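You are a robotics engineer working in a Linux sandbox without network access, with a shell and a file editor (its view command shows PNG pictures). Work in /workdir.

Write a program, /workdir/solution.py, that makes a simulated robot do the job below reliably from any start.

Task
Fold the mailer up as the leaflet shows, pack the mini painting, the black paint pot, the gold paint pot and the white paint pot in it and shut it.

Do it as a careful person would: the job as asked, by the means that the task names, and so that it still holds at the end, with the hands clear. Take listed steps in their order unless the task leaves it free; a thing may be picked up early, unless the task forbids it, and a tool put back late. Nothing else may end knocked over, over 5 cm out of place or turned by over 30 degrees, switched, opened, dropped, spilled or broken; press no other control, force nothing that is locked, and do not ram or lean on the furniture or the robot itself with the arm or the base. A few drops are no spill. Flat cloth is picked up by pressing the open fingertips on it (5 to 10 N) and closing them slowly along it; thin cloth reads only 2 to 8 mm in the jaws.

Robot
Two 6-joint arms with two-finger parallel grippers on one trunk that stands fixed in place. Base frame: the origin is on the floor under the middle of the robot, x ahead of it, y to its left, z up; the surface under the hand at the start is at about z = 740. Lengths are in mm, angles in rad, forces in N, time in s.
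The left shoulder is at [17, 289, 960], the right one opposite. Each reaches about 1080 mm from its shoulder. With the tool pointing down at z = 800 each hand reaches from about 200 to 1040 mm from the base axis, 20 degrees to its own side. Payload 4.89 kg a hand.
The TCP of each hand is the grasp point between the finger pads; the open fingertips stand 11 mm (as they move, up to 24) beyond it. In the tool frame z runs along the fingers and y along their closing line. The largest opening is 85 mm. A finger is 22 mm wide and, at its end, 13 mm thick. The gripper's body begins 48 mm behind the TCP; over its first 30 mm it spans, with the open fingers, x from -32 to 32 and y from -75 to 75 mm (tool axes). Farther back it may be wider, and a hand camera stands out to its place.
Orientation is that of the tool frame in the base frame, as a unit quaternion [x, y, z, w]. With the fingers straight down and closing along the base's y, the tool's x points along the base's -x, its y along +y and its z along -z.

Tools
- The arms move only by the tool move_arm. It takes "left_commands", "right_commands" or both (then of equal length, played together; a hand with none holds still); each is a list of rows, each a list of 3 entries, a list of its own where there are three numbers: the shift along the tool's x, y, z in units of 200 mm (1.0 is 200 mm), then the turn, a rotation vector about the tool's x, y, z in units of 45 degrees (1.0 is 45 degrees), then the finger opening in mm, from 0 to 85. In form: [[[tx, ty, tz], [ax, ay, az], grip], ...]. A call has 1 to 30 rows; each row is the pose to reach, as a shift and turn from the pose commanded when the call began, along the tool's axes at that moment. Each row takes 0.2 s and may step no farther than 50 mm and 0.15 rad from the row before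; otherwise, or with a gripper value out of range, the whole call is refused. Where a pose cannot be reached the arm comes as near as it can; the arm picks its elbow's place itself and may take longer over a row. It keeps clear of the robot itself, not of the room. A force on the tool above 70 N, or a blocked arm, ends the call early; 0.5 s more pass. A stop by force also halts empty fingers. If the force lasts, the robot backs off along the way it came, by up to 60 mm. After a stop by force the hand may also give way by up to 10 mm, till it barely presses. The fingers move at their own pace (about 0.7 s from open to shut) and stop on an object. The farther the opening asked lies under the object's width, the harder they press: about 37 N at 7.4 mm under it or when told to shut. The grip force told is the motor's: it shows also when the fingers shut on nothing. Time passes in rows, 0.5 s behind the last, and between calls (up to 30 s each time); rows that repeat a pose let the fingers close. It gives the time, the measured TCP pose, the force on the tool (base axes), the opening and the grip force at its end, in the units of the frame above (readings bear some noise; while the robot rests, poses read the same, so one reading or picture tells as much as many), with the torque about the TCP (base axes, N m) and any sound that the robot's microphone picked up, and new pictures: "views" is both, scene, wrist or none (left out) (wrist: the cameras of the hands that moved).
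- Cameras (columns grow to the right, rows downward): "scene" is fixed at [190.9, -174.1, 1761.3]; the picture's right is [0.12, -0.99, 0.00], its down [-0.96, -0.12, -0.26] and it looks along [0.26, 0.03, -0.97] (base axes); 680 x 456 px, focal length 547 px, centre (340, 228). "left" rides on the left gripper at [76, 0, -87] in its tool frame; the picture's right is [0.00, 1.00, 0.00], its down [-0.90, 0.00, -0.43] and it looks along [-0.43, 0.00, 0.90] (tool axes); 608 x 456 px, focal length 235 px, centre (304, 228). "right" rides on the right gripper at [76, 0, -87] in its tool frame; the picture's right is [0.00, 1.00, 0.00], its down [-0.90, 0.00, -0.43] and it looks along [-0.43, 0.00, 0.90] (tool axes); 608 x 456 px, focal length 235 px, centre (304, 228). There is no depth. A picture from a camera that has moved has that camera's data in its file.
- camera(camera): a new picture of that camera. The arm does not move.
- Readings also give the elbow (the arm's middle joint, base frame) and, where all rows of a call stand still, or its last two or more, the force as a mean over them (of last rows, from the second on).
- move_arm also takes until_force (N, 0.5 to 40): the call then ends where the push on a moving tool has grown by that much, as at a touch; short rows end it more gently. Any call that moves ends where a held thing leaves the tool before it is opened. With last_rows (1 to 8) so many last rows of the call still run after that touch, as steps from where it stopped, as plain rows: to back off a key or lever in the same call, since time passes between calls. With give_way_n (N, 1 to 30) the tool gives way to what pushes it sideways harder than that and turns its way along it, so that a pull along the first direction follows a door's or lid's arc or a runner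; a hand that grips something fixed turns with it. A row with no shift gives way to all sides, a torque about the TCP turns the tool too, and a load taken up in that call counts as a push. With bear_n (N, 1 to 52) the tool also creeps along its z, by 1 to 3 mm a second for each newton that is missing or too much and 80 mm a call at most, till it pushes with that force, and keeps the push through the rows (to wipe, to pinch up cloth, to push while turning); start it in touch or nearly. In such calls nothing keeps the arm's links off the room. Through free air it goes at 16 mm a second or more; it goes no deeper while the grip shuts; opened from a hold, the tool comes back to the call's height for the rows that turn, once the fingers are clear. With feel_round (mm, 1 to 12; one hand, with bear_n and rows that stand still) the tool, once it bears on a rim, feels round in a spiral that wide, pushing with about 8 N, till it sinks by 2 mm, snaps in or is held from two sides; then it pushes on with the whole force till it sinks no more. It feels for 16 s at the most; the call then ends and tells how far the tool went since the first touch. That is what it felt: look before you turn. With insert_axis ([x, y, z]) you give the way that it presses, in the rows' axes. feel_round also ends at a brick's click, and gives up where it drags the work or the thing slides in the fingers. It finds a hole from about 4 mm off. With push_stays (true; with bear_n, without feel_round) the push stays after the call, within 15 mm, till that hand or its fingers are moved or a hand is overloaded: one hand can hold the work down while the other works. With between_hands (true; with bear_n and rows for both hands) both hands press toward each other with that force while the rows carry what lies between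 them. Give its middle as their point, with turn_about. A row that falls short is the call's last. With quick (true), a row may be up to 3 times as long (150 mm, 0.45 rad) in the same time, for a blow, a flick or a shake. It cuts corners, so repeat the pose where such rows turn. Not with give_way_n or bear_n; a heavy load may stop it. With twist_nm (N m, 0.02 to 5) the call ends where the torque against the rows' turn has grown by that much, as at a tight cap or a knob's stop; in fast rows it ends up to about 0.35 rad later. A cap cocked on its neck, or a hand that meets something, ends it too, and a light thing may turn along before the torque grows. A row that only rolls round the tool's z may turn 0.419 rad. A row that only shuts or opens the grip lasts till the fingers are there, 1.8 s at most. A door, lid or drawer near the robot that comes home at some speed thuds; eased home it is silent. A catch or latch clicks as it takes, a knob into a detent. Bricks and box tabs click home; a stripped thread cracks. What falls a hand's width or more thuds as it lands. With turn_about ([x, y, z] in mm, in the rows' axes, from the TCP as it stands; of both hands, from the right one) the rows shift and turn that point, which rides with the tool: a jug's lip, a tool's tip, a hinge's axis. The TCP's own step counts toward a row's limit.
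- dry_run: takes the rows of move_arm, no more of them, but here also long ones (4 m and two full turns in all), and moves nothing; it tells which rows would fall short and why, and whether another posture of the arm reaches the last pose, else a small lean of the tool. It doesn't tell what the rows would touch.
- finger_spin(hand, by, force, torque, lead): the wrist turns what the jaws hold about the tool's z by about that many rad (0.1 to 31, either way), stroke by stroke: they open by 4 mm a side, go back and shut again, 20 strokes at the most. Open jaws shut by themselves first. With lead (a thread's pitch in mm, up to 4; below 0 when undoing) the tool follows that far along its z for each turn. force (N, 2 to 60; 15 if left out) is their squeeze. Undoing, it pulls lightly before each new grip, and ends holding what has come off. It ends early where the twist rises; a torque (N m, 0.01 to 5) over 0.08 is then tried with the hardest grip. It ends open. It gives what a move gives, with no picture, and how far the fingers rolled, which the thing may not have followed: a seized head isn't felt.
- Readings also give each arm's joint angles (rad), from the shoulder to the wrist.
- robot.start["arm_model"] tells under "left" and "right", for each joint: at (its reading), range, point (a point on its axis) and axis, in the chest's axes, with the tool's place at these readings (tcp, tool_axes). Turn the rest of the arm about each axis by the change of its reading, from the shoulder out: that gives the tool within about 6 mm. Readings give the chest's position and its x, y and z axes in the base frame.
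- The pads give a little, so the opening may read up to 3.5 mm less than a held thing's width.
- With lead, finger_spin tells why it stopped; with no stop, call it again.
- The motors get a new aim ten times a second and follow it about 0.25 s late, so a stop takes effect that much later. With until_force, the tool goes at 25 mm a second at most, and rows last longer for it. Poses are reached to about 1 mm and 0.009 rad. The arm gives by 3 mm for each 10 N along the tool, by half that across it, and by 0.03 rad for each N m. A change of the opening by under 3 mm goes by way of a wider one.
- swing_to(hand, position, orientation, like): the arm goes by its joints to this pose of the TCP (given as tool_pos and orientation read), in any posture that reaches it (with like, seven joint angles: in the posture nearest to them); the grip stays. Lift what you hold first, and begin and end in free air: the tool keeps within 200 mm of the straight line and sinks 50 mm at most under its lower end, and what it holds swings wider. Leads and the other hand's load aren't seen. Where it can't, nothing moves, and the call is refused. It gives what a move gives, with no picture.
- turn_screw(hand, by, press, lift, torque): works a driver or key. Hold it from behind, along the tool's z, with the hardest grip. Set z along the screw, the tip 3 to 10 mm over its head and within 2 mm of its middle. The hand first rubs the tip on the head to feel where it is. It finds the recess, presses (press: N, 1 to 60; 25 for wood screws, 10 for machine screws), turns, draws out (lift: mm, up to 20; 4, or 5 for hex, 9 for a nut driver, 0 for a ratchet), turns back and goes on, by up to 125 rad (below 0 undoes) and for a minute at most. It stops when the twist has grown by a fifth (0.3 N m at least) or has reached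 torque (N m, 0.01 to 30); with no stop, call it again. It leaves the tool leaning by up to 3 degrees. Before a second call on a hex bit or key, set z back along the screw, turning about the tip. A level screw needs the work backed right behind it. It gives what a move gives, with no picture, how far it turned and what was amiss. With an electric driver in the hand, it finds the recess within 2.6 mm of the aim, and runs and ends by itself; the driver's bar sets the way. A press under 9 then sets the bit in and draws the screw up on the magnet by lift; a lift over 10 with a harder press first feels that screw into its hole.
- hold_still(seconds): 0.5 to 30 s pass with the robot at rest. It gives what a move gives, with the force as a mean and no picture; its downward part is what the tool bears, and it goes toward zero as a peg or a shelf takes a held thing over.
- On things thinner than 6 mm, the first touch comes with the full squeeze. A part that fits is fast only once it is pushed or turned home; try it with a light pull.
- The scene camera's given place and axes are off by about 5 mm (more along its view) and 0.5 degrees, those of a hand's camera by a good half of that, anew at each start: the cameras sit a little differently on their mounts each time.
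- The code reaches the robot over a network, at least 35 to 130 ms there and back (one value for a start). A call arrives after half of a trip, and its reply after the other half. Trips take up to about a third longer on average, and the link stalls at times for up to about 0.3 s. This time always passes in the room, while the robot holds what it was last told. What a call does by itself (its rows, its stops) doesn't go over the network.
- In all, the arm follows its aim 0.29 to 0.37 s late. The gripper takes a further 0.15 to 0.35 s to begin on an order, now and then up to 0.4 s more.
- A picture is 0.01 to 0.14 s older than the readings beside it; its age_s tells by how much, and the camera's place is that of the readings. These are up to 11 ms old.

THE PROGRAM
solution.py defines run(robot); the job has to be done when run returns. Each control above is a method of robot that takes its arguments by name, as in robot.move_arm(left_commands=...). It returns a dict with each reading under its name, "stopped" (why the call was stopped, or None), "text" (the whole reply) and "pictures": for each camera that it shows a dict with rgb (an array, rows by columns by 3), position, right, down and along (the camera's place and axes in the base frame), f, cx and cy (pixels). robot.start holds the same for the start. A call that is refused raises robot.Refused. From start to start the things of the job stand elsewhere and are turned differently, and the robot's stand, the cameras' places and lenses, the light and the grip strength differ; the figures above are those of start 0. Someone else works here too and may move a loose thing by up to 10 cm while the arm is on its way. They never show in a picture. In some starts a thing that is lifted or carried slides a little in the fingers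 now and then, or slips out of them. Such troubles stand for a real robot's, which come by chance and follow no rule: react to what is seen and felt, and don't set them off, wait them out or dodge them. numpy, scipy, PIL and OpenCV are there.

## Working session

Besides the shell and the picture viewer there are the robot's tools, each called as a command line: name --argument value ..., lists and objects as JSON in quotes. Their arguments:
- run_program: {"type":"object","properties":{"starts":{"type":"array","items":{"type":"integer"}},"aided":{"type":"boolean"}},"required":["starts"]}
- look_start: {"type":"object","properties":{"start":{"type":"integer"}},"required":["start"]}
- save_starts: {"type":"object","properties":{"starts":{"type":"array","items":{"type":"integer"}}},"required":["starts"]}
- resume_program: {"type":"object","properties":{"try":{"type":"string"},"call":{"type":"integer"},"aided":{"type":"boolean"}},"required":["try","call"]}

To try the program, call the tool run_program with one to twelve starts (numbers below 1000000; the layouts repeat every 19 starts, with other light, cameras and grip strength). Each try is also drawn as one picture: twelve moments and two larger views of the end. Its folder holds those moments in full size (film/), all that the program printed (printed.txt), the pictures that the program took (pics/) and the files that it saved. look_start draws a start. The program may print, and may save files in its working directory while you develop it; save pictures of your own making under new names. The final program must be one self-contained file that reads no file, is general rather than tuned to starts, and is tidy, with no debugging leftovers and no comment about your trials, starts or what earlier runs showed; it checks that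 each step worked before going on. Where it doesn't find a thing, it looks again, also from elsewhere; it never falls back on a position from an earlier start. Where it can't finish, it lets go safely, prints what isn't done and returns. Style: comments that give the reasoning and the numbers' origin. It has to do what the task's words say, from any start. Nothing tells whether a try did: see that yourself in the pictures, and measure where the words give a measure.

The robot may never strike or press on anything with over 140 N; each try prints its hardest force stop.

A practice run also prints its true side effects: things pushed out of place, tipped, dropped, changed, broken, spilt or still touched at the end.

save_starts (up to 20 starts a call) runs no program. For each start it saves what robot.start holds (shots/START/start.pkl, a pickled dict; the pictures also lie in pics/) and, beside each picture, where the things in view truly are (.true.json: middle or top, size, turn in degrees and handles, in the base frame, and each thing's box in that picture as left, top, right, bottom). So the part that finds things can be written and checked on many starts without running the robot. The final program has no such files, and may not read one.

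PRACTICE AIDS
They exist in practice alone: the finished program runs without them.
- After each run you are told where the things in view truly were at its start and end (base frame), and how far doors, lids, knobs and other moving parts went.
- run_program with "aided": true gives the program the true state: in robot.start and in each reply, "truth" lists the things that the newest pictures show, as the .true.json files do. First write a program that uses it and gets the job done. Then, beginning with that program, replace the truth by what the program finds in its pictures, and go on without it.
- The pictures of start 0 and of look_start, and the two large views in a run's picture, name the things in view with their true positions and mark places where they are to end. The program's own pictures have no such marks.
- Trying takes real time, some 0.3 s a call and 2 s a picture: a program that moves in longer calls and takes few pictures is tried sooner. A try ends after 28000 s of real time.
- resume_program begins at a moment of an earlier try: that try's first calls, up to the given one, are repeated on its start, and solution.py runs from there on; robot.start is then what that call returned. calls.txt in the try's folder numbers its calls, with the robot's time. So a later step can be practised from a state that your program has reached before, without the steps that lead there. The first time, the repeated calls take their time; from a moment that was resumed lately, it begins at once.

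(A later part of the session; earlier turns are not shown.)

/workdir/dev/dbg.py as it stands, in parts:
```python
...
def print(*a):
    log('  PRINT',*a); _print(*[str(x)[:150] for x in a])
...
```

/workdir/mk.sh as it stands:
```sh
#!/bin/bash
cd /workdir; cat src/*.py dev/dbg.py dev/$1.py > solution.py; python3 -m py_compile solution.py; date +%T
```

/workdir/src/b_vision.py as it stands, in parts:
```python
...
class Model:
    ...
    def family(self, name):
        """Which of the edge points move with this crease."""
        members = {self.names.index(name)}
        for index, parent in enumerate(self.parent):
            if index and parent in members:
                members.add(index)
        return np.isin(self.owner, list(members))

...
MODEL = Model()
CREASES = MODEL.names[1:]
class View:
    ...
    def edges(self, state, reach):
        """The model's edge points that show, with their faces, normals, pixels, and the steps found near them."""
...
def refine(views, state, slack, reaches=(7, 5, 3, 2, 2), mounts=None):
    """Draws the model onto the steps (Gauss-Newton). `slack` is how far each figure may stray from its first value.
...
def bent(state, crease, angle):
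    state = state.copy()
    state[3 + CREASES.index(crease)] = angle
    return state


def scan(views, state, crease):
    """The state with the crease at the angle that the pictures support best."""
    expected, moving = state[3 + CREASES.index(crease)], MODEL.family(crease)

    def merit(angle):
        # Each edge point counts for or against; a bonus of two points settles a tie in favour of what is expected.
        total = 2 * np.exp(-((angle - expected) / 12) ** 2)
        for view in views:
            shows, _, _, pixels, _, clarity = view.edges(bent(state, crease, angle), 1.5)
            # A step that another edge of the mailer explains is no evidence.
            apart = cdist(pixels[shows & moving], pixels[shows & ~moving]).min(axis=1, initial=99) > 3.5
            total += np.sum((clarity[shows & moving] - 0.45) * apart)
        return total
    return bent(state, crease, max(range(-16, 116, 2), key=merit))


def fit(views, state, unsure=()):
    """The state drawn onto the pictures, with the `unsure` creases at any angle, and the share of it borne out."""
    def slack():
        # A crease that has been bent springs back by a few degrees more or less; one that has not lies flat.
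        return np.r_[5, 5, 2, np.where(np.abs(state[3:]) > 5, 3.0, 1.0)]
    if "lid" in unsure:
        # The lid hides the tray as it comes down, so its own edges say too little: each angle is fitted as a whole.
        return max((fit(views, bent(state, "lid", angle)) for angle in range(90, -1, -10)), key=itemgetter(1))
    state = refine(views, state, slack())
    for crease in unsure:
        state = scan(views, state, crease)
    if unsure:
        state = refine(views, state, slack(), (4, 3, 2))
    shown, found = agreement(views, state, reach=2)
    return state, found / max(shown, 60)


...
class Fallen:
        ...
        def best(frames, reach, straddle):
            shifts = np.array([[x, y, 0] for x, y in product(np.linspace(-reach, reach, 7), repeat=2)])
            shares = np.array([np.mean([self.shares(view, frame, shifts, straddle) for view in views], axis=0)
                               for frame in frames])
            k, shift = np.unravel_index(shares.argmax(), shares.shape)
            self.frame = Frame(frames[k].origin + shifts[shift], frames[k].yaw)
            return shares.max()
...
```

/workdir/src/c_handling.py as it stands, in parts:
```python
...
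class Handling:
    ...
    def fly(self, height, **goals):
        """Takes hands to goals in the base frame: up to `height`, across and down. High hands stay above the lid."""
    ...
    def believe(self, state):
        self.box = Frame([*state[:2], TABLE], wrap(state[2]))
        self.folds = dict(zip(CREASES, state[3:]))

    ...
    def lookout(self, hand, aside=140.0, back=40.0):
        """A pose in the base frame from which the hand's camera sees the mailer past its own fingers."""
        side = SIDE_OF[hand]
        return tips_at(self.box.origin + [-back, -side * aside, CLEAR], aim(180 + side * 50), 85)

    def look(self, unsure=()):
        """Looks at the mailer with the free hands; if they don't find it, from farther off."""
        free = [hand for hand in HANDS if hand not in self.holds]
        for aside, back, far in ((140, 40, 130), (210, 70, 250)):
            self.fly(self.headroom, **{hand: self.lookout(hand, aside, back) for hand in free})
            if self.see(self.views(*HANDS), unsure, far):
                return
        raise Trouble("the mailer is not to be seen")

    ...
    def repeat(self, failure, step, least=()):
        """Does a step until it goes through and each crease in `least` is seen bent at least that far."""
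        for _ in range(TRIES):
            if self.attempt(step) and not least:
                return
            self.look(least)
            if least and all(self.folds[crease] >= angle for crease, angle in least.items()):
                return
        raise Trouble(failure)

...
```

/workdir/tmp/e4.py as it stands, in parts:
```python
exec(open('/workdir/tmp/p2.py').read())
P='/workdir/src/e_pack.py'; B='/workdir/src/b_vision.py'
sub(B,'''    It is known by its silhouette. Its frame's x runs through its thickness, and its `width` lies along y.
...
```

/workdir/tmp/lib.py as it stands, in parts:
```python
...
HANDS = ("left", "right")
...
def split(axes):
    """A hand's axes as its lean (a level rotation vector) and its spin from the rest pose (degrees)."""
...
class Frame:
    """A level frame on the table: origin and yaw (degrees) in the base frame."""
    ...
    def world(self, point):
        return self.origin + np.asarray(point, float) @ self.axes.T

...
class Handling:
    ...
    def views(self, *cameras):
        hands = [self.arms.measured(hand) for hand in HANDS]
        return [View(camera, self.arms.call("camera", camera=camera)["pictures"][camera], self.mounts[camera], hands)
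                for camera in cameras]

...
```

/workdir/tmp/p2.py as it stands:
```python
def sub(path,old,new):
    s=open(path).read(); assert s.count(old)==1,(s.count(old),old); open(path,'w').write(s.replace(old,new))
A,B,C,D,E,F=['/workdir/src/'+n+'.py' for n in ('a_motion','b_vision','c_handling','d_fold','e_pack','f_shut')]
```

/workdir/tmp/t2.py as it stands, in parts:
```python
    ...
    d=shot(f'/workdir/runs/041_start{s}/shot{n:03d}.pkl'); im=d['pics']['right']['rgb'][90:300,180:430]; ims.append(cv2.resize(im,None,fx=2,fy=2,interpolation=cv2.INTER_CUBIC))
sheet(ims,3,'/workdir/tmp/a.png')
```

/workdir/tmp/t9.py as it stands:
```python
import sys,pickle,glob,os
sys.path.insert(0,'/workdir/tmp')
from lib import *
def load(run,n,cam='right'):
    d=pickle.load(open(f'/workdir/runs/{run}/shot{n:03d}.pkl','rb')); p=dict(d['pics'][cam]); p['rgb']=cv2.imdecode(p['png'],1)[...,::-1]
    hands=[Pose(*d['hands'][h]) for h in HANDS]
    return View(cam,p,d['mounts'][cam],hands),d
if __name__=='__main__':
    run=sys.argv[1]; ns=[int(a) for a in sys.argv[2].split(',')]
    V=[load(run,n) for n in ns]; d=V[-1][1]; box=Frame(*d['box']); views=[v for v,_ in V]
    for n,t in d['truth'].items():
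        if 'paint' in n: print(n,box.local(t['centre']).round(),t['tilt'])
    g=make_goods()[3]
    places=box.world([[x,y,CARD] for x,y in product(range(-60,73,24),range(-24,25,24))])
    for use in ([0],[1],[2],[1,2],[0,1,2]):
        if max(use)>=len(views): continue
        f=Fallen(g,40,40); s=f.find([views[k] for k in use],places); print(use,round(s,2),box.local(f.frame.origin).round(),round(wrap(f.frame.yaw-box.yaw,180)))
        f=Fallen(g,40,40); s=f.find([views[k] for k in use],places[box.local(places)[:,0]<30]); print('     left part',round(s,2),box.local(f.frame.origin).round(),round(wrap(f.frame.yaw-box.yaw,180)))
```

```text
truly, at the start (base frame, mm): mailer middle [538.0, 280.0, 741.0], turned -94.0 degrees; mini painting middle [596.0, -216.0, 754.0], turned -137.0 degrees; mailer inside top [542.0, 280.0, 743.0], turned -94.0 degrees; black paint pot middle [633.0, -110.0, 758.0], turned -149.0 degrees; gold paint pot middle [682.0, -171.0, 758.0], turned -140.0 degrees; white paint pot middle [731.0, -232.0, 758.0], turned -131.0 degrees; small goods board middle [644.0, -204.0, 743.0], turned -141.0 degrees; mailer lid middle [694.0, 270.0, 741.0], turned to -0.0 degrees (shut 90.0, open 0.0); mailer back wall middle [617.0, 275.0, 741.0], turned to -0.0 degrees (shut 90.0, open 0.0); mailer left lid wing middle [701.0, 369.0, 741.0], turned to 0.0 degrees (shut 90.0, open 0.0); mailer tuck flap middle [767.0, 266.0, 741.0], turned to -0.0 degrees (shut 90.0, open 0.0); mailer left back ear middle [622.0, 385.0, 741.0], turned to 0.0 degrees (shut 90.0, open 0.0); mailer right lid wing middle [688.0, 171.0, 741.0], turned to 0.0 degrees (shut 90.0, open 0.0); mailer right back ear middle [608.0, 166.0, 741.0], turned to 0.0 degrees (shut 90.0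, open 0.0); mailer leaflet middle [929.0, -99.0, 873.0], turned -88.0 degrees; mailer left outer wall middle [545.0, 398.0, 741.0], turned to -0.0 degrees (shut 90.0, open 0.0)
truly, at the end (base frame, mm): mailer left wall top middle [552.0, 422.0, 797.0], turned to 85.2 degrees (shut 90.0, open 0.0); mailer right wall top middle [553.0, 246.0, 797.0], turned to 82.9 degrees (shut 90.0, open 0.0); mailer left lid wing middle [553.0, 413.0, 774.0], turned to 92.6 degrees (shut 90.0, open 0.0); mailer right lid wing middle [553.0, 255.0, 774.0], turned to 91.8 degrees (shut 90.0, open 0.0); mailer left outer wall middle [552.0, 425.0, 769.0], turned to 89.5 degrees (shut 90.0, open 0.0); mailer right outer wall middle [553.0, 243.0, 769.0], turned to 89.6 degrees (shut 90.0, open 0.0); mailer right inner wall middle [553.0, 250.0, 771.0], turned to 96.3 degrees (shut 90.0, open 0.0); mailer left inner wall middle [552.0, 418.0, 770.0], turned to 94.0 degrees (shut 90.0, open 0.0); mailer lid middle [553.0, 334.0, 794.0], turned to 91.3 degrees (shut 90.0, open 0.0); mailer front wall middle [500.0, 334.0, 769.0], turned to 89.0 degrees (shut 90.0, open 0.0); mailer tuck flap middle [503.0, 334.0, 768.0], turned to 88.2 degrees (shut 90.0, open 0.0); mailer back wall middle [603.0, 334.0, 769.0], turned to 91.4 degrees (shut 90.0, open 0.0)
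truly, parts that move: mailer lid turns from 90 (shut) to 0 (open) degrees: -0 at the start, -0.7 to 91.3 on the way, 91.3 at the end; mailer back wall turns from 90 (shut) to 0 (open) degrees: -0 at the start, -0 to 148.2 on the way, 91.4 at the end; mailer left lid wing turns from 90 (shut) to 0 (open) degrees: 0 at the start, 0 to 158.1 on the way, 92.6 at the end; mailer tuck flap turns from 90 (shut) to 0 (open) degrees: -0 at the start, -0 to 115.9 on the way, 88.2 at the end; mailer left back ear turns from 90 (shut) to 0 (open) degrees: 0 at the start, -27.8 to 166.4 on the way, 89.5 at the end; mailer right lid wing turns from 90 (shut) to 0 (open) degrees: 0 at the start, 0 to 156.3 on the way, 91.8 at the end; mailer right back ear turns from 90 (shut) to 0 (open) degrees: 0 at the start, -12.2 to 164.1 on the way, 89.4 at the end; mailer left outer wall turns from 90 (shut) to 0 (open) degrees: -0 at the start, -0.2 to 90.7 on the way, 89.5 at the end
The mailer is folded, packed and shut.

start 158: the program ran to its end; ended at 380 s after 148 calls; force stops 0; side effects: none; picture: runs/067_start158/film.png
truly, at the start (base frame, mm): mailer middle [423.0, 220.0, 741.0], turned -60.0 degrees; mini painting middle [389.0, -158.0, 754.0], turned -162.0 degrees; mailer inside top [426.0, 222.0, 743.0], turned -60.0 degrees; black paint pot middle [468.0, -77.0, 758.0], turned -174.0 degrees; gold paint pot middle [486.0, -153.0, 758.0], turned -165.0 degrees; white paint pot middle [504.0, -229.0, 758.0], turned -156.0 degrees; mailer leaflet middle [753.0, -77.0, 873.0], turned -84.0 degrees; mailer back wall middle [491.0, 260.0, 741.0], turned to -0.0 degrees (shut 90.0, open 0.0); small goods board middle [438.0, -167.0, 743.0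], turned -166.0 degrees; mailer right back ear middle [545.0, 164.0, 741.0], turned to 0.0 degrees (shut 90.0, open 0.0); mailer lid middle [558.0, 298.0, 741.0], turned to -0.0 degrees (shut 90.0, open 0.0); mailer right lid wing middle [608.0, 212.0, 741.0], turned to 0.0 degrees (shut 90.0, open 0.0); mailer right outer wall middle [482.0, 117.0, 741.0], turned to -0.0 degrees (shut 90.0, open 0.0); mailer right wall top middle [497.0, 91.0, 741.0], turned to -0.0 degrees (shut 90.0, open 0.0); mailer left back ear middle [435.0, 354.0, 741.0], turned to 0.0 degrees (shut 90.0, open 0.0); mailer tuck flap middle [622.0, 335.0, 741.0], turned to -0.0 degrees (shut 90.0, open 0.0)
truly, at the end (base frame, mm): mailer middle [500.0, 334.0, 741.0], turned -90.0 degrees; mailer inside top [504.0, 334.0, 743.0], turned -90.0 degrees; gold paint pot middle [486.0, -153.0, 758.0], turned -165.0 degrees; white paint pot middle [504.0, -229.0, 758.0], turned -156.0 degrees; mailer right front ear middle [469.0, 251.0, 769.0], turned to 100.3 degrees (shut 90.0, open 0.0); mailer front wall middle [447.0, 335.0, 769.0], turned to 86.3 degrees (shut 90.0, open 0.0); mailer right lid wing middle [568.0, 234.0, 846.0], turned to 0.3 degrees (shut 90.0, open 0.0); mailer right back ear middle [534.0, 249.0, 771.0], turned to 96.7 degrees (shut 90.0, open 0.0); mailer right outer wall middle [499.0, 216.0, 742.0], turned to 0.2 degrees (shut 90.0, open 0.0); mailer tuck flap middle [561.0, 334.0, 913.0], turned to 48.4 degrees (shut 90.0, open 0.0); mailer lid middle [568.0, 334.0, 845.0], turned to 0.6 degrees (shut 90.0, open 0.0); mailer right wall top middle [499.0, 185.0, 742.0], turned to 0.0 degrees (shut 90.0, open 0.0); mailer back wall middle [556.0, 334.0, 769.0], turned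 to 80.6 degrees (shut 90.0, open 0.0); mailer right inner wall middle [499.0, 155.0, 742.0], turned to 0.0 degrees (shut 90.0, open 0.0); mailer left lid wing middle [569.0, 433.0, 846.0], turned to 0.5 degrees (shut 90.0, open 0.0); mailer left front ear middle [470.0, 417.0, 769.0], turned to 101.4 degrees (shut 90.0, open 0.0)
truly, parts that move: mailer back wall turns from 90 (shut) to 0 (open) degrees: -0 at the start, -0 to 149.1 on the way, 80.6 at the end; mailer right back ear turns from 90 (shut) to 0 (open) degrees: 0 at the start, -13.9 to 164.4 on the way, 96.7 at the end; mailer lid turns from 90 (shut) to 0 (open) degrees: -0 at the start, -0 to 14.8 on the way, 0.6 at the end; mailer right lid wing turns from 90 (shut) to 0 (open) degrees: 0 at the start, 0 to 0.4 on the way, 0.3 at the end; mailer right outer wall turns from 90 (shut) to 0 (open) degrees: -0 at the start, -0 to 0.2 on the way, 0.2 at the end; mailer right wall top turns from 90 (shut) to 0 (open) degrees: -0 at the start, -0 to -0 on the way, 0 at the end; mailer left back ear turns from 90 (shut) to 0 (open) degrees: 0 at the start, -31.2 to 166.5 on the way, 98 at the end; mailer tuck flap turns from 90 (shut) to 0 (open) degrees: -0 at the start, -0 to 98.6 on the way, 48.4 at the end
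Not done: fold its tray, pack the goods, shut it (the ears do not stay in).

start 159: the program ran to its end; ended at 820 s after 393 calls; force stops 0; side effects: none; picture: runs/067_start159/film.png
truly, at the start (base frame, mm): mailer middle [456.0, 247.0, 741.0], turned -58.0 degrees; mini painting middle [533.0, -238.0, 754.0], turned -27.0 degrees; mailer inside top [459.0, 249.0, 743.0], turned -58.0 degrees; black paint pot middle [421.0, -242.0, 758.0], turned -39.0 degrees; gold paint pot middle [461.0, -175.0, 758.0], turned -30.0 degrees; white paint pot middle [501.0, -107.0, 758.0], turned -21.0 degrees; small goods board middle [505.0, -198.0, 743.0], turned -31.0 degrees; mailer back wall middle [523.0, 289.0, 741.0], turned to -0.0 degrees (shut 90.0, open 0.0); mailer lid middle [588.0, 331.0, 741.0], turned to -0.0 degrees (shut 90.0, open 0.0); mailer right lid wing middle [642.0, 247.0, 741.0], turned to 0.0 degrees (shut 90.0, open 0.0); mailer right back ear middle [580.0, 196.0, 741.0], turned to 0.0 degrees (shut 90.0, open 0.0); mailer tuck flap middle [650.0, 370.0, 741.0], turned to -0.0 degrees (shut 90.0, open 0.0); mailer right outer wall middle [519.0, 147.0, 741.0], turned to -0.0 degrees (shut 90.0, open 0.0); mailer left lid wing middle [535.0, 415.0, 741.0], turned to 0.0 degrees (shut 90.0, open 0.0); mailer left back ear middle [462.0, 381.0, 741.0], turned to 0.0 degrees (shut 90.0, open 0.0); mailer right wall top middle [536.0, 121.0, 741.0], turned to -0.0 degrees (shut 90.0, open 0.0)
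truly, at the end (base frame, mm): mailer right wall top middle [506.0, 249.0, 797.0], turned to 87.3 degrees (shut 90.0, open 0.0); mailer left wall top middle [509.0, 424.0, 797.0], turned to 90.2 degrees (shut 90.0, open 0.0); mailer right lid wing middle [506.0, 258.0, 774.0], turned to 91.8 degrees (shut 90.0, open 0.0); mailer left lid wing middle [509.0, 416.0, 774.0], turned to 91.1 degrees (shut 90.0, open 0.0); mailer right outer wall middle [506.0, 246.0, 769.0], turned to 89.5 degrees (shut 90.0, open 0.0); mailer left outer wall middle [509.0, 428.0, 769.0], turned to 89.5 degrees (shut 90.0, open 0.0); mailer right inner wall middle [506.0, 253.0, 770.0], turned to 92.0 degrees (shut 90.0, open 0.0); mailer left inner wall middle [508.0, 420.0, 770.0], turned to 89.0 degrees (shut 90.0, open 0.0); mailer lid middle [507.0, 337.0, 794.0], turned to 91.3 degrees (shut 90.0, open 0.0); mailer front wall middle [455.0, 337.0, 769.0], turned to 89.0 degrees (shut 90.0, open 0.0); mailer tuck flap middle [458.0, 337.0, 768.0], turned to 88.3 degrees (shut 90.0, open 0.0); mailer back wall middle [558.0, 336.0, 769.0], turned to 91.4 degrees (shut 90.0, open 0.0); mailer leaflet middle [780.0, -97.0, 873.0], turned -92.0 degrees
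truly, parts that move: mailer back wall turns from 90 (shut) to 0 (open) degrees: -0 at the start, -0.1 to 148.1 on the way, 91.4 at the end; mailer lid turns from 90 (shut) to 0 (open) degrees: -0 at the start, -0 to 91.3 on the way, 91.3 at the end; mailer right lid wing turns from 90 (shut) to 0 (open) degrees: 0 at the start, 0 to 156.5 on the way, 91.8 at the end; mailer right back ear turns from 90 (shut) to 0 (open) degrees: 0 at the start, -12 to 162 on the way, 90 at the end; mailer tuck flap turns from 90 (shut) to 0 (open) degrees: -0 at the start, -0 to 111.7 on the way, 88.3 at the end; mailer right outer wall turns from 90 (shut) to 0 (open) degrees: -0 at the start, -0 to 90.8 on the way, 89.5 at the end; mailer left lid wing turns from 90 (shut) to 0 (open) degrees: 0 at the start, 0 to 154.9 on the way, 91.1 at the end; mailer left back ear turns from 90 (shut) to 0 (open) degrees: 0 at the start, -27.8 to 165.3 on the way, 89.4 at the end
The mailer is folded, packed and shut.
```

```bash
cd /workdir && grep -E "SEE|STEP|PRINT" runs/067_start158/log.txt | tail -22 | cut -c1-230; python3 dev/margins.py 067 | cut -c1-200
```

```text
  SEE 7 glance<steady True [0.97]  err[ 0.4 -0.9] -0.0 
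  SEE 8 look:824<carry True [0.98]  err[-0.5 -0.8] -0.0 
  STEP raise_flap
  SEE 9 glance<raise_flap True [0.97]  err[-0.5 -0.8] -0.0 
  SEE 10 look:824<repeat True [0.97] T~48 err[-0.6 -0.8] -0.3 
  STEP raise_back
  SEE 11 glance<raise_back True [0.98]  err[-0.6 -0.8] -0.3 
  SEE 12 look:824<repeat True [0.92] B~88 err[ 0.1 -0.7] -0.0 
  STEP carry
  SEE 13 glance<steady True [0.93]  err[ 0.1 -0.7] -0.0 
  SEE 14 look:824<carry True [0.87]  err[ 0.2 -1.2] -0.2 
  STEP tuck_ears 1
  SEE 15 look:824<repeat True [0.94] rfe~100 rbe~96 err[-0.1 -1.3] -0.2 
  STEP tuck_ears -1
  SEE 16 look:824<steady True [0.98]  err[-0.3 -1.4] -0.2 T:59/48 
  SEE 17 glance<steady True [0.95]  err[-0.3 -1.4] -0.2 T:59/48 
  SEE 18 look:824<repeat True [0.93] lfe~-2 lbe~98 err[ 0.2 -0.3] -0.5 lfe:-2/99 WRONG 
  STEP tuck_ears -1
  SEE 19 look:824<repeat True [0.92] lfe~-2 lbe~98 err[ 0.3 -0.1] -0.5 lfe:-2/101 WRONG 
  STEP tuck_ears -1
  SEE 20 look:824<repeat True [0.94] lfe~-2 lbe~98 err[ 0.3 -0.3] -0.5 lfe:-2/101 WRONG 
  PRINT Not done: fold its tray, pack the goods, shut it (the ears do not stay in).
148 {'transfer gold': 2} (0.81, 'look_in:1360<hunt') (41, 'press:859') cl0.84g pi0.92m lo0.94m  [-36 -20 12] [-41 29 15] [20 29 15] [ 39 -19 15]
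      SPOT 31 blac pick [411.  -28.1   6. ] err[-4.5 -0.5  0. ] WRONG
      PRINT Setback: stopped in row 10 (right hand): the held thing left the tool; the commanded pose is now the measured one.
      SPOT 38 gold close_up [358.4  61.    6. ] err[-4.6  0.7  0. ] WRONG
149  (0.77, 'look_in:1360<hunt') (40, 'press:859') cl0.92m pi0.91m lo0.89m  [-34 -17 11] [-41 29 15] [19 29 15] [ 40 -20 15]
150  (0.75, 'look_in:1360<hunt') (39, 'press:859') cl0.93m pi0.92m lo0.91b  [-38 -18 11] [-44 27 15] [17 29 15] [ 38 -20 15]
151 {'transfer whit': 2} (0.75, 'look:824<repeat') (40, 'press:859') cl0.95m pi0.95m lo0.9m ['whit:pick'] [-35 -16 11] [-43 29 15] [18 28 15] [ 40 -20 15]
      PRINT Setback: the white paint pot has moved.
152  (0.78, 'look_in:1360<hunt') (42, 'press:859') cl0.95m pi0.93m lo0.83b ['blac:look_in', 'blac:look_in'] [-37 -17 11] [-40 28 15] [20 30 15] [ 37 -21 15]
153  (0.75, 'look_in:1360<hunt') (40, 'press:859') cl0.94m pi0.93m lo0.9b  [-35 -16 11] [-39 30 15] [20 29 16] [ 40 -19 15]
154  (0.8, 'look_in:1360<hunt') (39, 'press:859') cl0.96m pi0.82b lo0.84m  [-39 -17 12] [-41 28 15] [18 30 15] [ 35 -20 15]
      OFF left [3.2 3.2 4.1]
155  (0.73, 'glance<fold_wing') (41, 'press:859') cl0.96m pi0.9b lo0.91b  [-37 -15 11] [-42 30 15] [19 29 15] [ 38 -18 15]
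156 {'transfer mini': 2} (0.84, 'put_in:1460<transfer') (39, 'press:859') cl0.91m pi0.92g lo0.91m ['mini:pick'] [-36 -16 11] [-40 29 15] [21 30 15] [ 40 -19 15]
      PRINT Setback: the mini painting has moved.
157  (0.83, 'glance<fold_wing') (39, 'press:859') cl0.95m pi0.92b lo0.9m  [-35 -16 11] [-40 29 15] [19 30 15] [ 40 -19 15]
158 {'tuck_ears -1': 3} (0.87, 'look:824<carry') (40, 'press:859')   [ 389 -158 754] [468 -77 758] [ 486 -153 758] [ 504 -229 758]
      SEE 18 look:824<repeat True [0.93] lfe~-2 lbe~98 err[ 0.2 -0.3] -0.5 lfe:-2/99 WRONG
      SEE 19 look:824<repeat True [0.92] lfe~-2 lbe~98 err[ 0.3 -0.1] -0.5 lfe:-2/101 WRONG
      SEE 20 look:824<repeat True [0.94] lfe~-2 lbe~98 err[ 0.3 -0.3] -0.5 lfe:-2/101 WRONG
      PRINT Not done: fold its tray, pack the goods, shut it (the ears do not stay in).
159  (0.76, 'look_in:1360<hunt') (38, 'press:859') cl0.93m pi0.91b lo0.92m  [-38 -17 11] [-42 29 15] [18 28 15] [ 37 -18 15]
      SEE 4 calibrate:941<_cal True [0.93, 0.64, 0.94, 0.93, 0.61, 0.58, 0.56, 0.48, 0.5]  err[-6.6  3.7] 0.2 WRONG
```

```bash
cd /workdir && cat > tmp/t12.py <<'EOF'
from t9 import *
run,n=sys.argv[1],int(sys.argv[2]); crease=eval(sys.argv[3])
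V=[load(run,n,c) for c in HANDS]; d=V[0][1]; views=[v for v,_ in V]
inv={('front ear',-1):'left front ear',('front ear',1):'right front ear',('back ear',-1):'left back ear',('back ear',1):'right back ear'}
state=np.r_[d['box'][0][:2],d['box'][1],[d['folds'][c] for c in CREASES]]
state=refine(views,state,np.r_[5,5,2,np.where(np.abs(state[3:])>5,3.,1.)])
moving=MODEL.family(crease)
for a in (-4,-2,0,2,60,80,90,94,96,98,100,102,106):
    row=[]
    for view in views:
        shows,_,_,pixels,_,clarity=view.edges(bent(state,crease,a),1.5)
        apart=cdist(pixels[shows&moving],pixels[shows&~moving]).min(axis=1,initial=99)>3.5
        row.append((int((shows&moving).sum()),int(apart.sum()),round(float(np.sum((clarity[shows&moving]-0.45)*apart)),1)))
    print(a,row)
ims=[]
for view in views[:1]:
  for a in (None,-2,99):
    im=np.uint8(view.rgb[...,::-1]); im=cv2.resize(im,None,fx=4,fy=4,interpolation=cv2.INTER_CUBIC)
    shows,_,_,pixels,_,clarity=view.edges(bent(state,crease,a or 0),1.5)
    if a is not None:
        for p,c,m in zip(pixels[shows],clarity[shows],moving[shows]): cv2.circle(im,tuple(np.int32(p*4+2)),2,(0,int(255*c),int(255*(1-c))) if m else (255,0,0),-1)
    c=np.int32(view.pixels(Frame(*d['box']).world([-87,-45,30]))*4); ims.append(im[max(0,c[1]-250):c[1]+250,max(0,c[0]-250):c[0]+250])
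cv2.imwrite('/workdir/tmp/a.png',np.hstack(ims))
EOF
cd tmp && python3 t12.py 067_start158 18 "('front ear',-1)"
```

```text
-4 [(27, 9, 3.2), (17, 17, 9.4)]
-2 [(27, 13, 6.3), (17, 16, 8.8)]
0 [(27, 3, 0.8), (17, 0, 0.0)]
2 [(27, 3, 0.6), (14, 0, 0.0)]
60 [(27, 26, -7.1), (1, 0, 0.0)]
80 [(27, 26, -0.2), (1, 0, 0.0)]
90 [(27, 26, -3.6), (1, 0, 0.0)]
94 [(27, 26, -1.0), (1, 0, 0.0)]
96 [(27, 26, 9.0), (1, 0, 0.0)]
98 [(27, 26, 9.1), (1, 0, 0.0)]
100 [(27, 26, 8.9), (1, 0, 0.0)]
102 [(27, 26, 10.3), (1, 0, 0.0)]
106 [(27, 26, 9.6), (1, 0, 0.0)]
```

View /workdir/tmp/a.png

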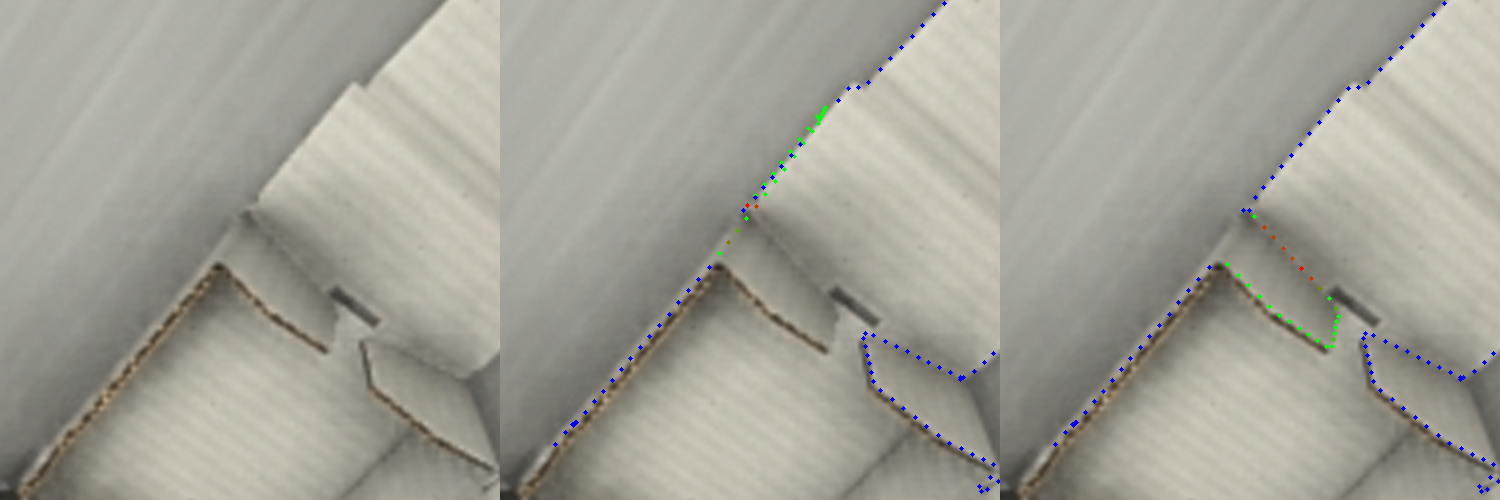

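```bash
cd /workdir && nproc && cat > tmp/t13.py <<'EOF'
import re,glob,collections
from multiprocessing import Pool
from t9 import *
SH={'F':'front','B':'back','T':'flap','rfe':('front ear',1),'lfe':('front ear',-1),'rbe':('back ear',1),'lbe':('back ear',-1),'lo':('outer',-1),'ro':('outer',1),'lw':('wing',-1),'rw':('wing',1)}
NAME={'F':'front wall','B':'back wall','T':'tuck flap','rfe':'right front ear','lfe':'left front ear','rbe':'right back ear','lbe':'left back ear','lo':'left outer wall','ro':'right outer wall','lw':'left lid wing','rw':'right lid wing'}
A=np.arange(-16,116,2)
def merits(views,state,crease):
    moving=MODEL.family(crease); old=np.zeros(len(A)); new=old.copy()
    for view in views:
        found=[view.edges(bent(state,crease,a),1.5) for a in A]
        others=found[0][3][~moving&np.any([f[0] for f in found],axis=0)]
        for k,(shows,_,_,pixels,_,clarity) in enumerate(found):
            m=shows&moving
            old[k]+=np.sum((clarity[m]-.45)*(cdist(pixels[m],pixels[shows&~moving]).min(axis=1,initial=99)>3.5))
            new[k]+=np.sum((clarity[m]-.45)*(cdist(pixels[m],others).min(axis=1,initial=99)>3.5))
    return old,new
def job(a):
    run,n,keys,kind=a; V=[load(run,n,c) for c in HANDS]; d=V[0][1]; views=[v for v,_ in V]
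    state=np.r_[d['box'][0][:2],d['box'][1],[d['folds'][c] for c in CREASES]]
    state=refine(views,state,np.r_[5,5,2,np.where(np.abs(state[3:])>5,3.,1.)]); out=[]
    for k in keys:
        t=d['truth'].get('mailer '+NAME[k]); t=t['now'] if t else d['folds'][SH[k]]
        R=[]
        for m in merits(views,state,SH[k]): R.append((round(m[np.abs(A-t)<=7].max()-m[np.abs(A-t)>16].max(),1),int(A[m.argmax()])))
        out.append((k+kind+('' if k[1:]!='o' or t<70 else '90'),run[-3:],n,round(t),*R))
    return out
if __name__=='__main__':
    jobs=[]
    for log in sorted(sum([glob.glob(f'/workdir/runs/{r}_*/log.txt') for r in sys.argv[1:]],[])):
        run=log.split('/')[-2]; prev=None
        for l in open(log):
            if not l.startswith('  SEE'): continue
            n=int(l.split()[1]); keys=[k for k in re.findall(r' (\w+)~',l) if k in SH]
            if keys:
                jobs.append((run,n,keys,''))
                if prev: jobs.append((run,prev,keys,' before'))
            if ' look:' in l: prev=n
    R=collections.defaultdict(list)
    for out in Pool().map(job,jobs):
        for o in out: R[o[0]].append(o[1:])
    pickle.dump(R,open('/workdir/tmp/scan.pkl','wb'))
    for k,v in sorted(R.items()):
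        print(k,len(v),'old',[(float(x[3][0]),x[0]) for x in sorted(v,key=lambda x:x[3])[:3]],'new',[(float(x[4][0]),x[0],x[2],x[4][1]) for x in sorted(v,key=lambda x:x[4])[:3]],'med',np.median([x[4][0] for x in v]))
EOF
cd tmp && OMP_NUM_THREADS=1 timeout 570 python3 t13.py 054 059 067
```

```text
2
```

```bash
cd /workdir/tmp && (OMP_NUM_THREADS=1 OPENBLAS_NUM_THREADS=1 python3 t13.py 054 059 067 > t13.out 2>&1; echo finished)
```

```text
Still running in the background as job /tmp/bash_jobs.1000/0ab58860613e (pid 5908).
```

```bash
cd /workdir/tmp && cat t13.out | cut -c1-250
```

```text
B 36 old [(61.3, '113'), (82.2, '120'), (85.2, '153')] new [(57.6, '113', 88, 88), (73.8, '120', 88, 88), (81.4, '129', 88, 88)] med 93.55000000000001
B before 36 old [(143.5, '153'), (147.5, '149'), (148.3, '112')] new [(162.6, '152', 0, 0), (164.4, '126', 0, 0), (164.5, '115', 0, 0)] med 170.25
F 36 old [(7.6, '158'), (10.9, '132'), (11.1, '120')] new [(8.8, '158', 86, 84), (10.4, '120', 86, 84), (11.3, '132', 87, 86)] med 34.349999999999994
T 36 old [(17.9, '118'), (18.3, '149'), (19.4, '150')] new [(17.9, '118', 49, 48), (18.3, '149', 48, 46), (19.4, '150', 48, 46)] med 22.450000000000003
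T before 36 old [(12.0, '133'), (12.9, '118'), (13.0, '149')] new [(12.0, '133', 0, 4), (12.9, '118', 0, 0), (13.0, '149', 0, 0)] med 16.2
lbe 38 old [(6.3, '113'), (9.1, '127'), (11.6, '115')] new [(6.3, '113', 98, 94), (9.1, '127', 98, 94), (11.1, '115', 98, 98)] med 17.55
lbe before 38 old [(12.2, '158'), (13.8, '158'), (18.9, '131')] new [(12.2, '158', 98, 96), (13.7, '158', 98, 96), (24.3, '155', -14, -14)] med 27.299999999999997
lfe 38 old [(-4.9, '158'), (-3.6, '158'), (-3.4, '158')] new [(-0.5, '158', 99, -4), (0.4, '158', 101, 108), (1.6, '158', 101, 106)] med 8.65
lfe before 38 old [(-4.9, '158'), (-3.6, '158'), (3.1, '128')] new [(-0.5, '158', 99, -4), (0.4, '158', 101, 108), (0.6, '114', 0, 10)] med 7.65
lo 35 old [(27.7, '124'), (30.0, '116'), (30.6, '128')] new [(27.7, '124', 42, 40), (30.1, '116', 42, 42), (34.1, '152', 42, 40)] med 36.7
lo before 35 old [(29.9, '118'), (30.8, '152'), (30.9, '124')] new [(30.9, '124', 1, -2), (31.6, '159', 1, 2), (32.8, '131', -1, -2)] med 38.9
lo before90 35 old [(5.2, '131'), (6.7, '123'), (6.7, '127')] new [(5.2, '131', 90, 90), (6.7, '123', 90, 90), (6.7, '127', 90, 100)] med 10.3
lo90 35 old [(34.7, '131'), (38.6, '118'), (39.5, '150')] new [(35.4, '131', 89, 88), (38.4, '118', 90, 88), (38.5, '150', 89, 90)] med 45.0
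lw 35 old [(12.3, '113'), (15.8, '149'), (16.9, '150')] new [(12.3, '113', 92, 92), (16.3, '149', 93, 94), (16.6, '150', 92, 90)] med 22.8
lw before 35 old [(11.6, '121'), (13.5, '118'), (13.8, '117')] new [(11.6, '121', 1, -4), (13.5, '118', 1, -4), (14.4, '129', 1, -4)] med 18.5
rbe 36 old [(8.3, '134'), (8.7, '113'), (10.2, '129')] new [(8.3, '113', 98, 96), (8.3, '134', 98, 98), (10.2, '129', 98, 102)] med 16.85
rbe before 36 old [(16.1, '158'), (17.9, '150'), (20.5, '126')] new [(16.1, '158', -14, -16), (17.9, '150', -11, -14), (20.5, '126', -11, -14)] med 25.65
rfe 36 old [(2.3, '135'), (2.9, '113'), (3.9, '115')] new [(4.5, '135', 100, 98), (5.6, '115', 100, 102), (6.9, '113', 102, 100)] med 11.3
rfe before 36 old [(3.9, '156'), (4.1, '127'), (4.4, '119')] new [(2.2, '119', 0, 2), (3.0, '156', -1, 8), (3.2, '124', 0, 10)] med 6.8
ro 35 old [(25.7, '126'), (27.5, '155'), (28.0, '116')] new [(28.5, '131', 42, 40), (28.5, '150', 42, 40), (29.4, '119', 42, 40)] med 33.2
ro before 70 old [(25.7, '126'), (27.5, '155'), (28.0, '116')] new [(28.5, '131', 42, 40), (28.5, '150', 42, 40), (29.4, '119', 42, 40)] med 34.25
ro90 35 old [(33.4, '131'), (37.9, '112'), (39.1, '118')] new [(33.0, '131', 90, 90), (38.6, '118', 90, 90), (39.0, '112', 89, 90)] med 44.5
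rw 35 old [(16.0, '151'), (16.2, '131'), (16.5, '113')] new [(16.0, '151', 91, 88), (16.4, '131', 91, 90), (17.0, '121', 92, 90)] med 19.2
rw before 35 old [(3.7, '124'), (15.8, '155'), (18.0, '118')] new [(3.7, '124', 0, -10), (15.8, '155', 0, 0), (18.5, '118', 0, -4)] med 28.4
```

```bash
cd /workdir && cat > tmp/e5.py <<'EOF'
exec(open('/workdir/tmp/p2.py').read())
B='/workdir/src/b_vision.py'; C='/workdir/src/c_handling.py'
s=open(B).read(); a=s.index('def scan(views'); b=s.index('def fit(views')
s=s[:a]+'''def scan(views, state, crease):
    """The state with the crease at the angle that the pictures support best."""
    angles, moving = np.arange(-16, 116, 2), MODEL.family(crease)
    # Each edge point counts for or against; a bonus of two points settles a tie in favour of what is expected.
    merit = 2 * np.exp(-((angles - state[3 + CREASES.index(crease)]) / 12) ** 2)
    for view in views:
        found = [view.edges(bent(state, crease, angle), 1.5) for angle in angles]
        others = ~moving & np.any([shows for shows, *_ in found], axis=0)
        for k, (shows, _, _, pixels, _, clarity) in enumerate(found):
            # A step that another edge of the mailer can explain is no evidence.
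            apart = cdist(pixels[shows & moving], pixels[others]).min(axis=1, initial=99) > 3.5
            merit[k] += np.sum((clarity[shows & moving] - 0.45) * apart)
    return bent(state, crease, angles[merit.argmax()])


'''+s[b:]
open(B,'w').write(s)
sub(C,'''    def look(self, unsure=()):
''','''    def look(self, unsure=(), back=40.0):
''')
sub(C,'''        for aside, back, far in ((140, 40, 130), (210, 70, 250)):
            self.fly(self.headroom, **{hand: self.lookout(hand, aside, back) for hand in free})''','''        for place, far in (((140, back), 130), ((210, 70), 250)):
            self.fly(self.headroom, **{hand: self.lookout(hand, *place) for hand in free})''')
sub(C,'''            self.look(least)
            if least and all(self.folds[crease] >= angle for crease, angle in least.items()):
                return
''','''            # A panel that is seen edge on can be misread, so a bad result gets a second look from elsewhere.
            for back in (40, 110):
                self.look(least, back)
                if least and all(self.folds[crease] >= angle for crease, angle in least.items()):
                    return
''')
EOF
python3 tmp/e5.py && cat > dev/s3.py <<'EOF'
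_look0=Handling.look
def _look(self,unsure=(),back=40.0):
    if unsure and back==40:
        keep=self.state; _look0(self,unsure,110); self.believe(keep)
    _look0(self,unsure,back)
Handling.look=_look
EOF
./mk.sh s3
```

```text
22:29:52
```

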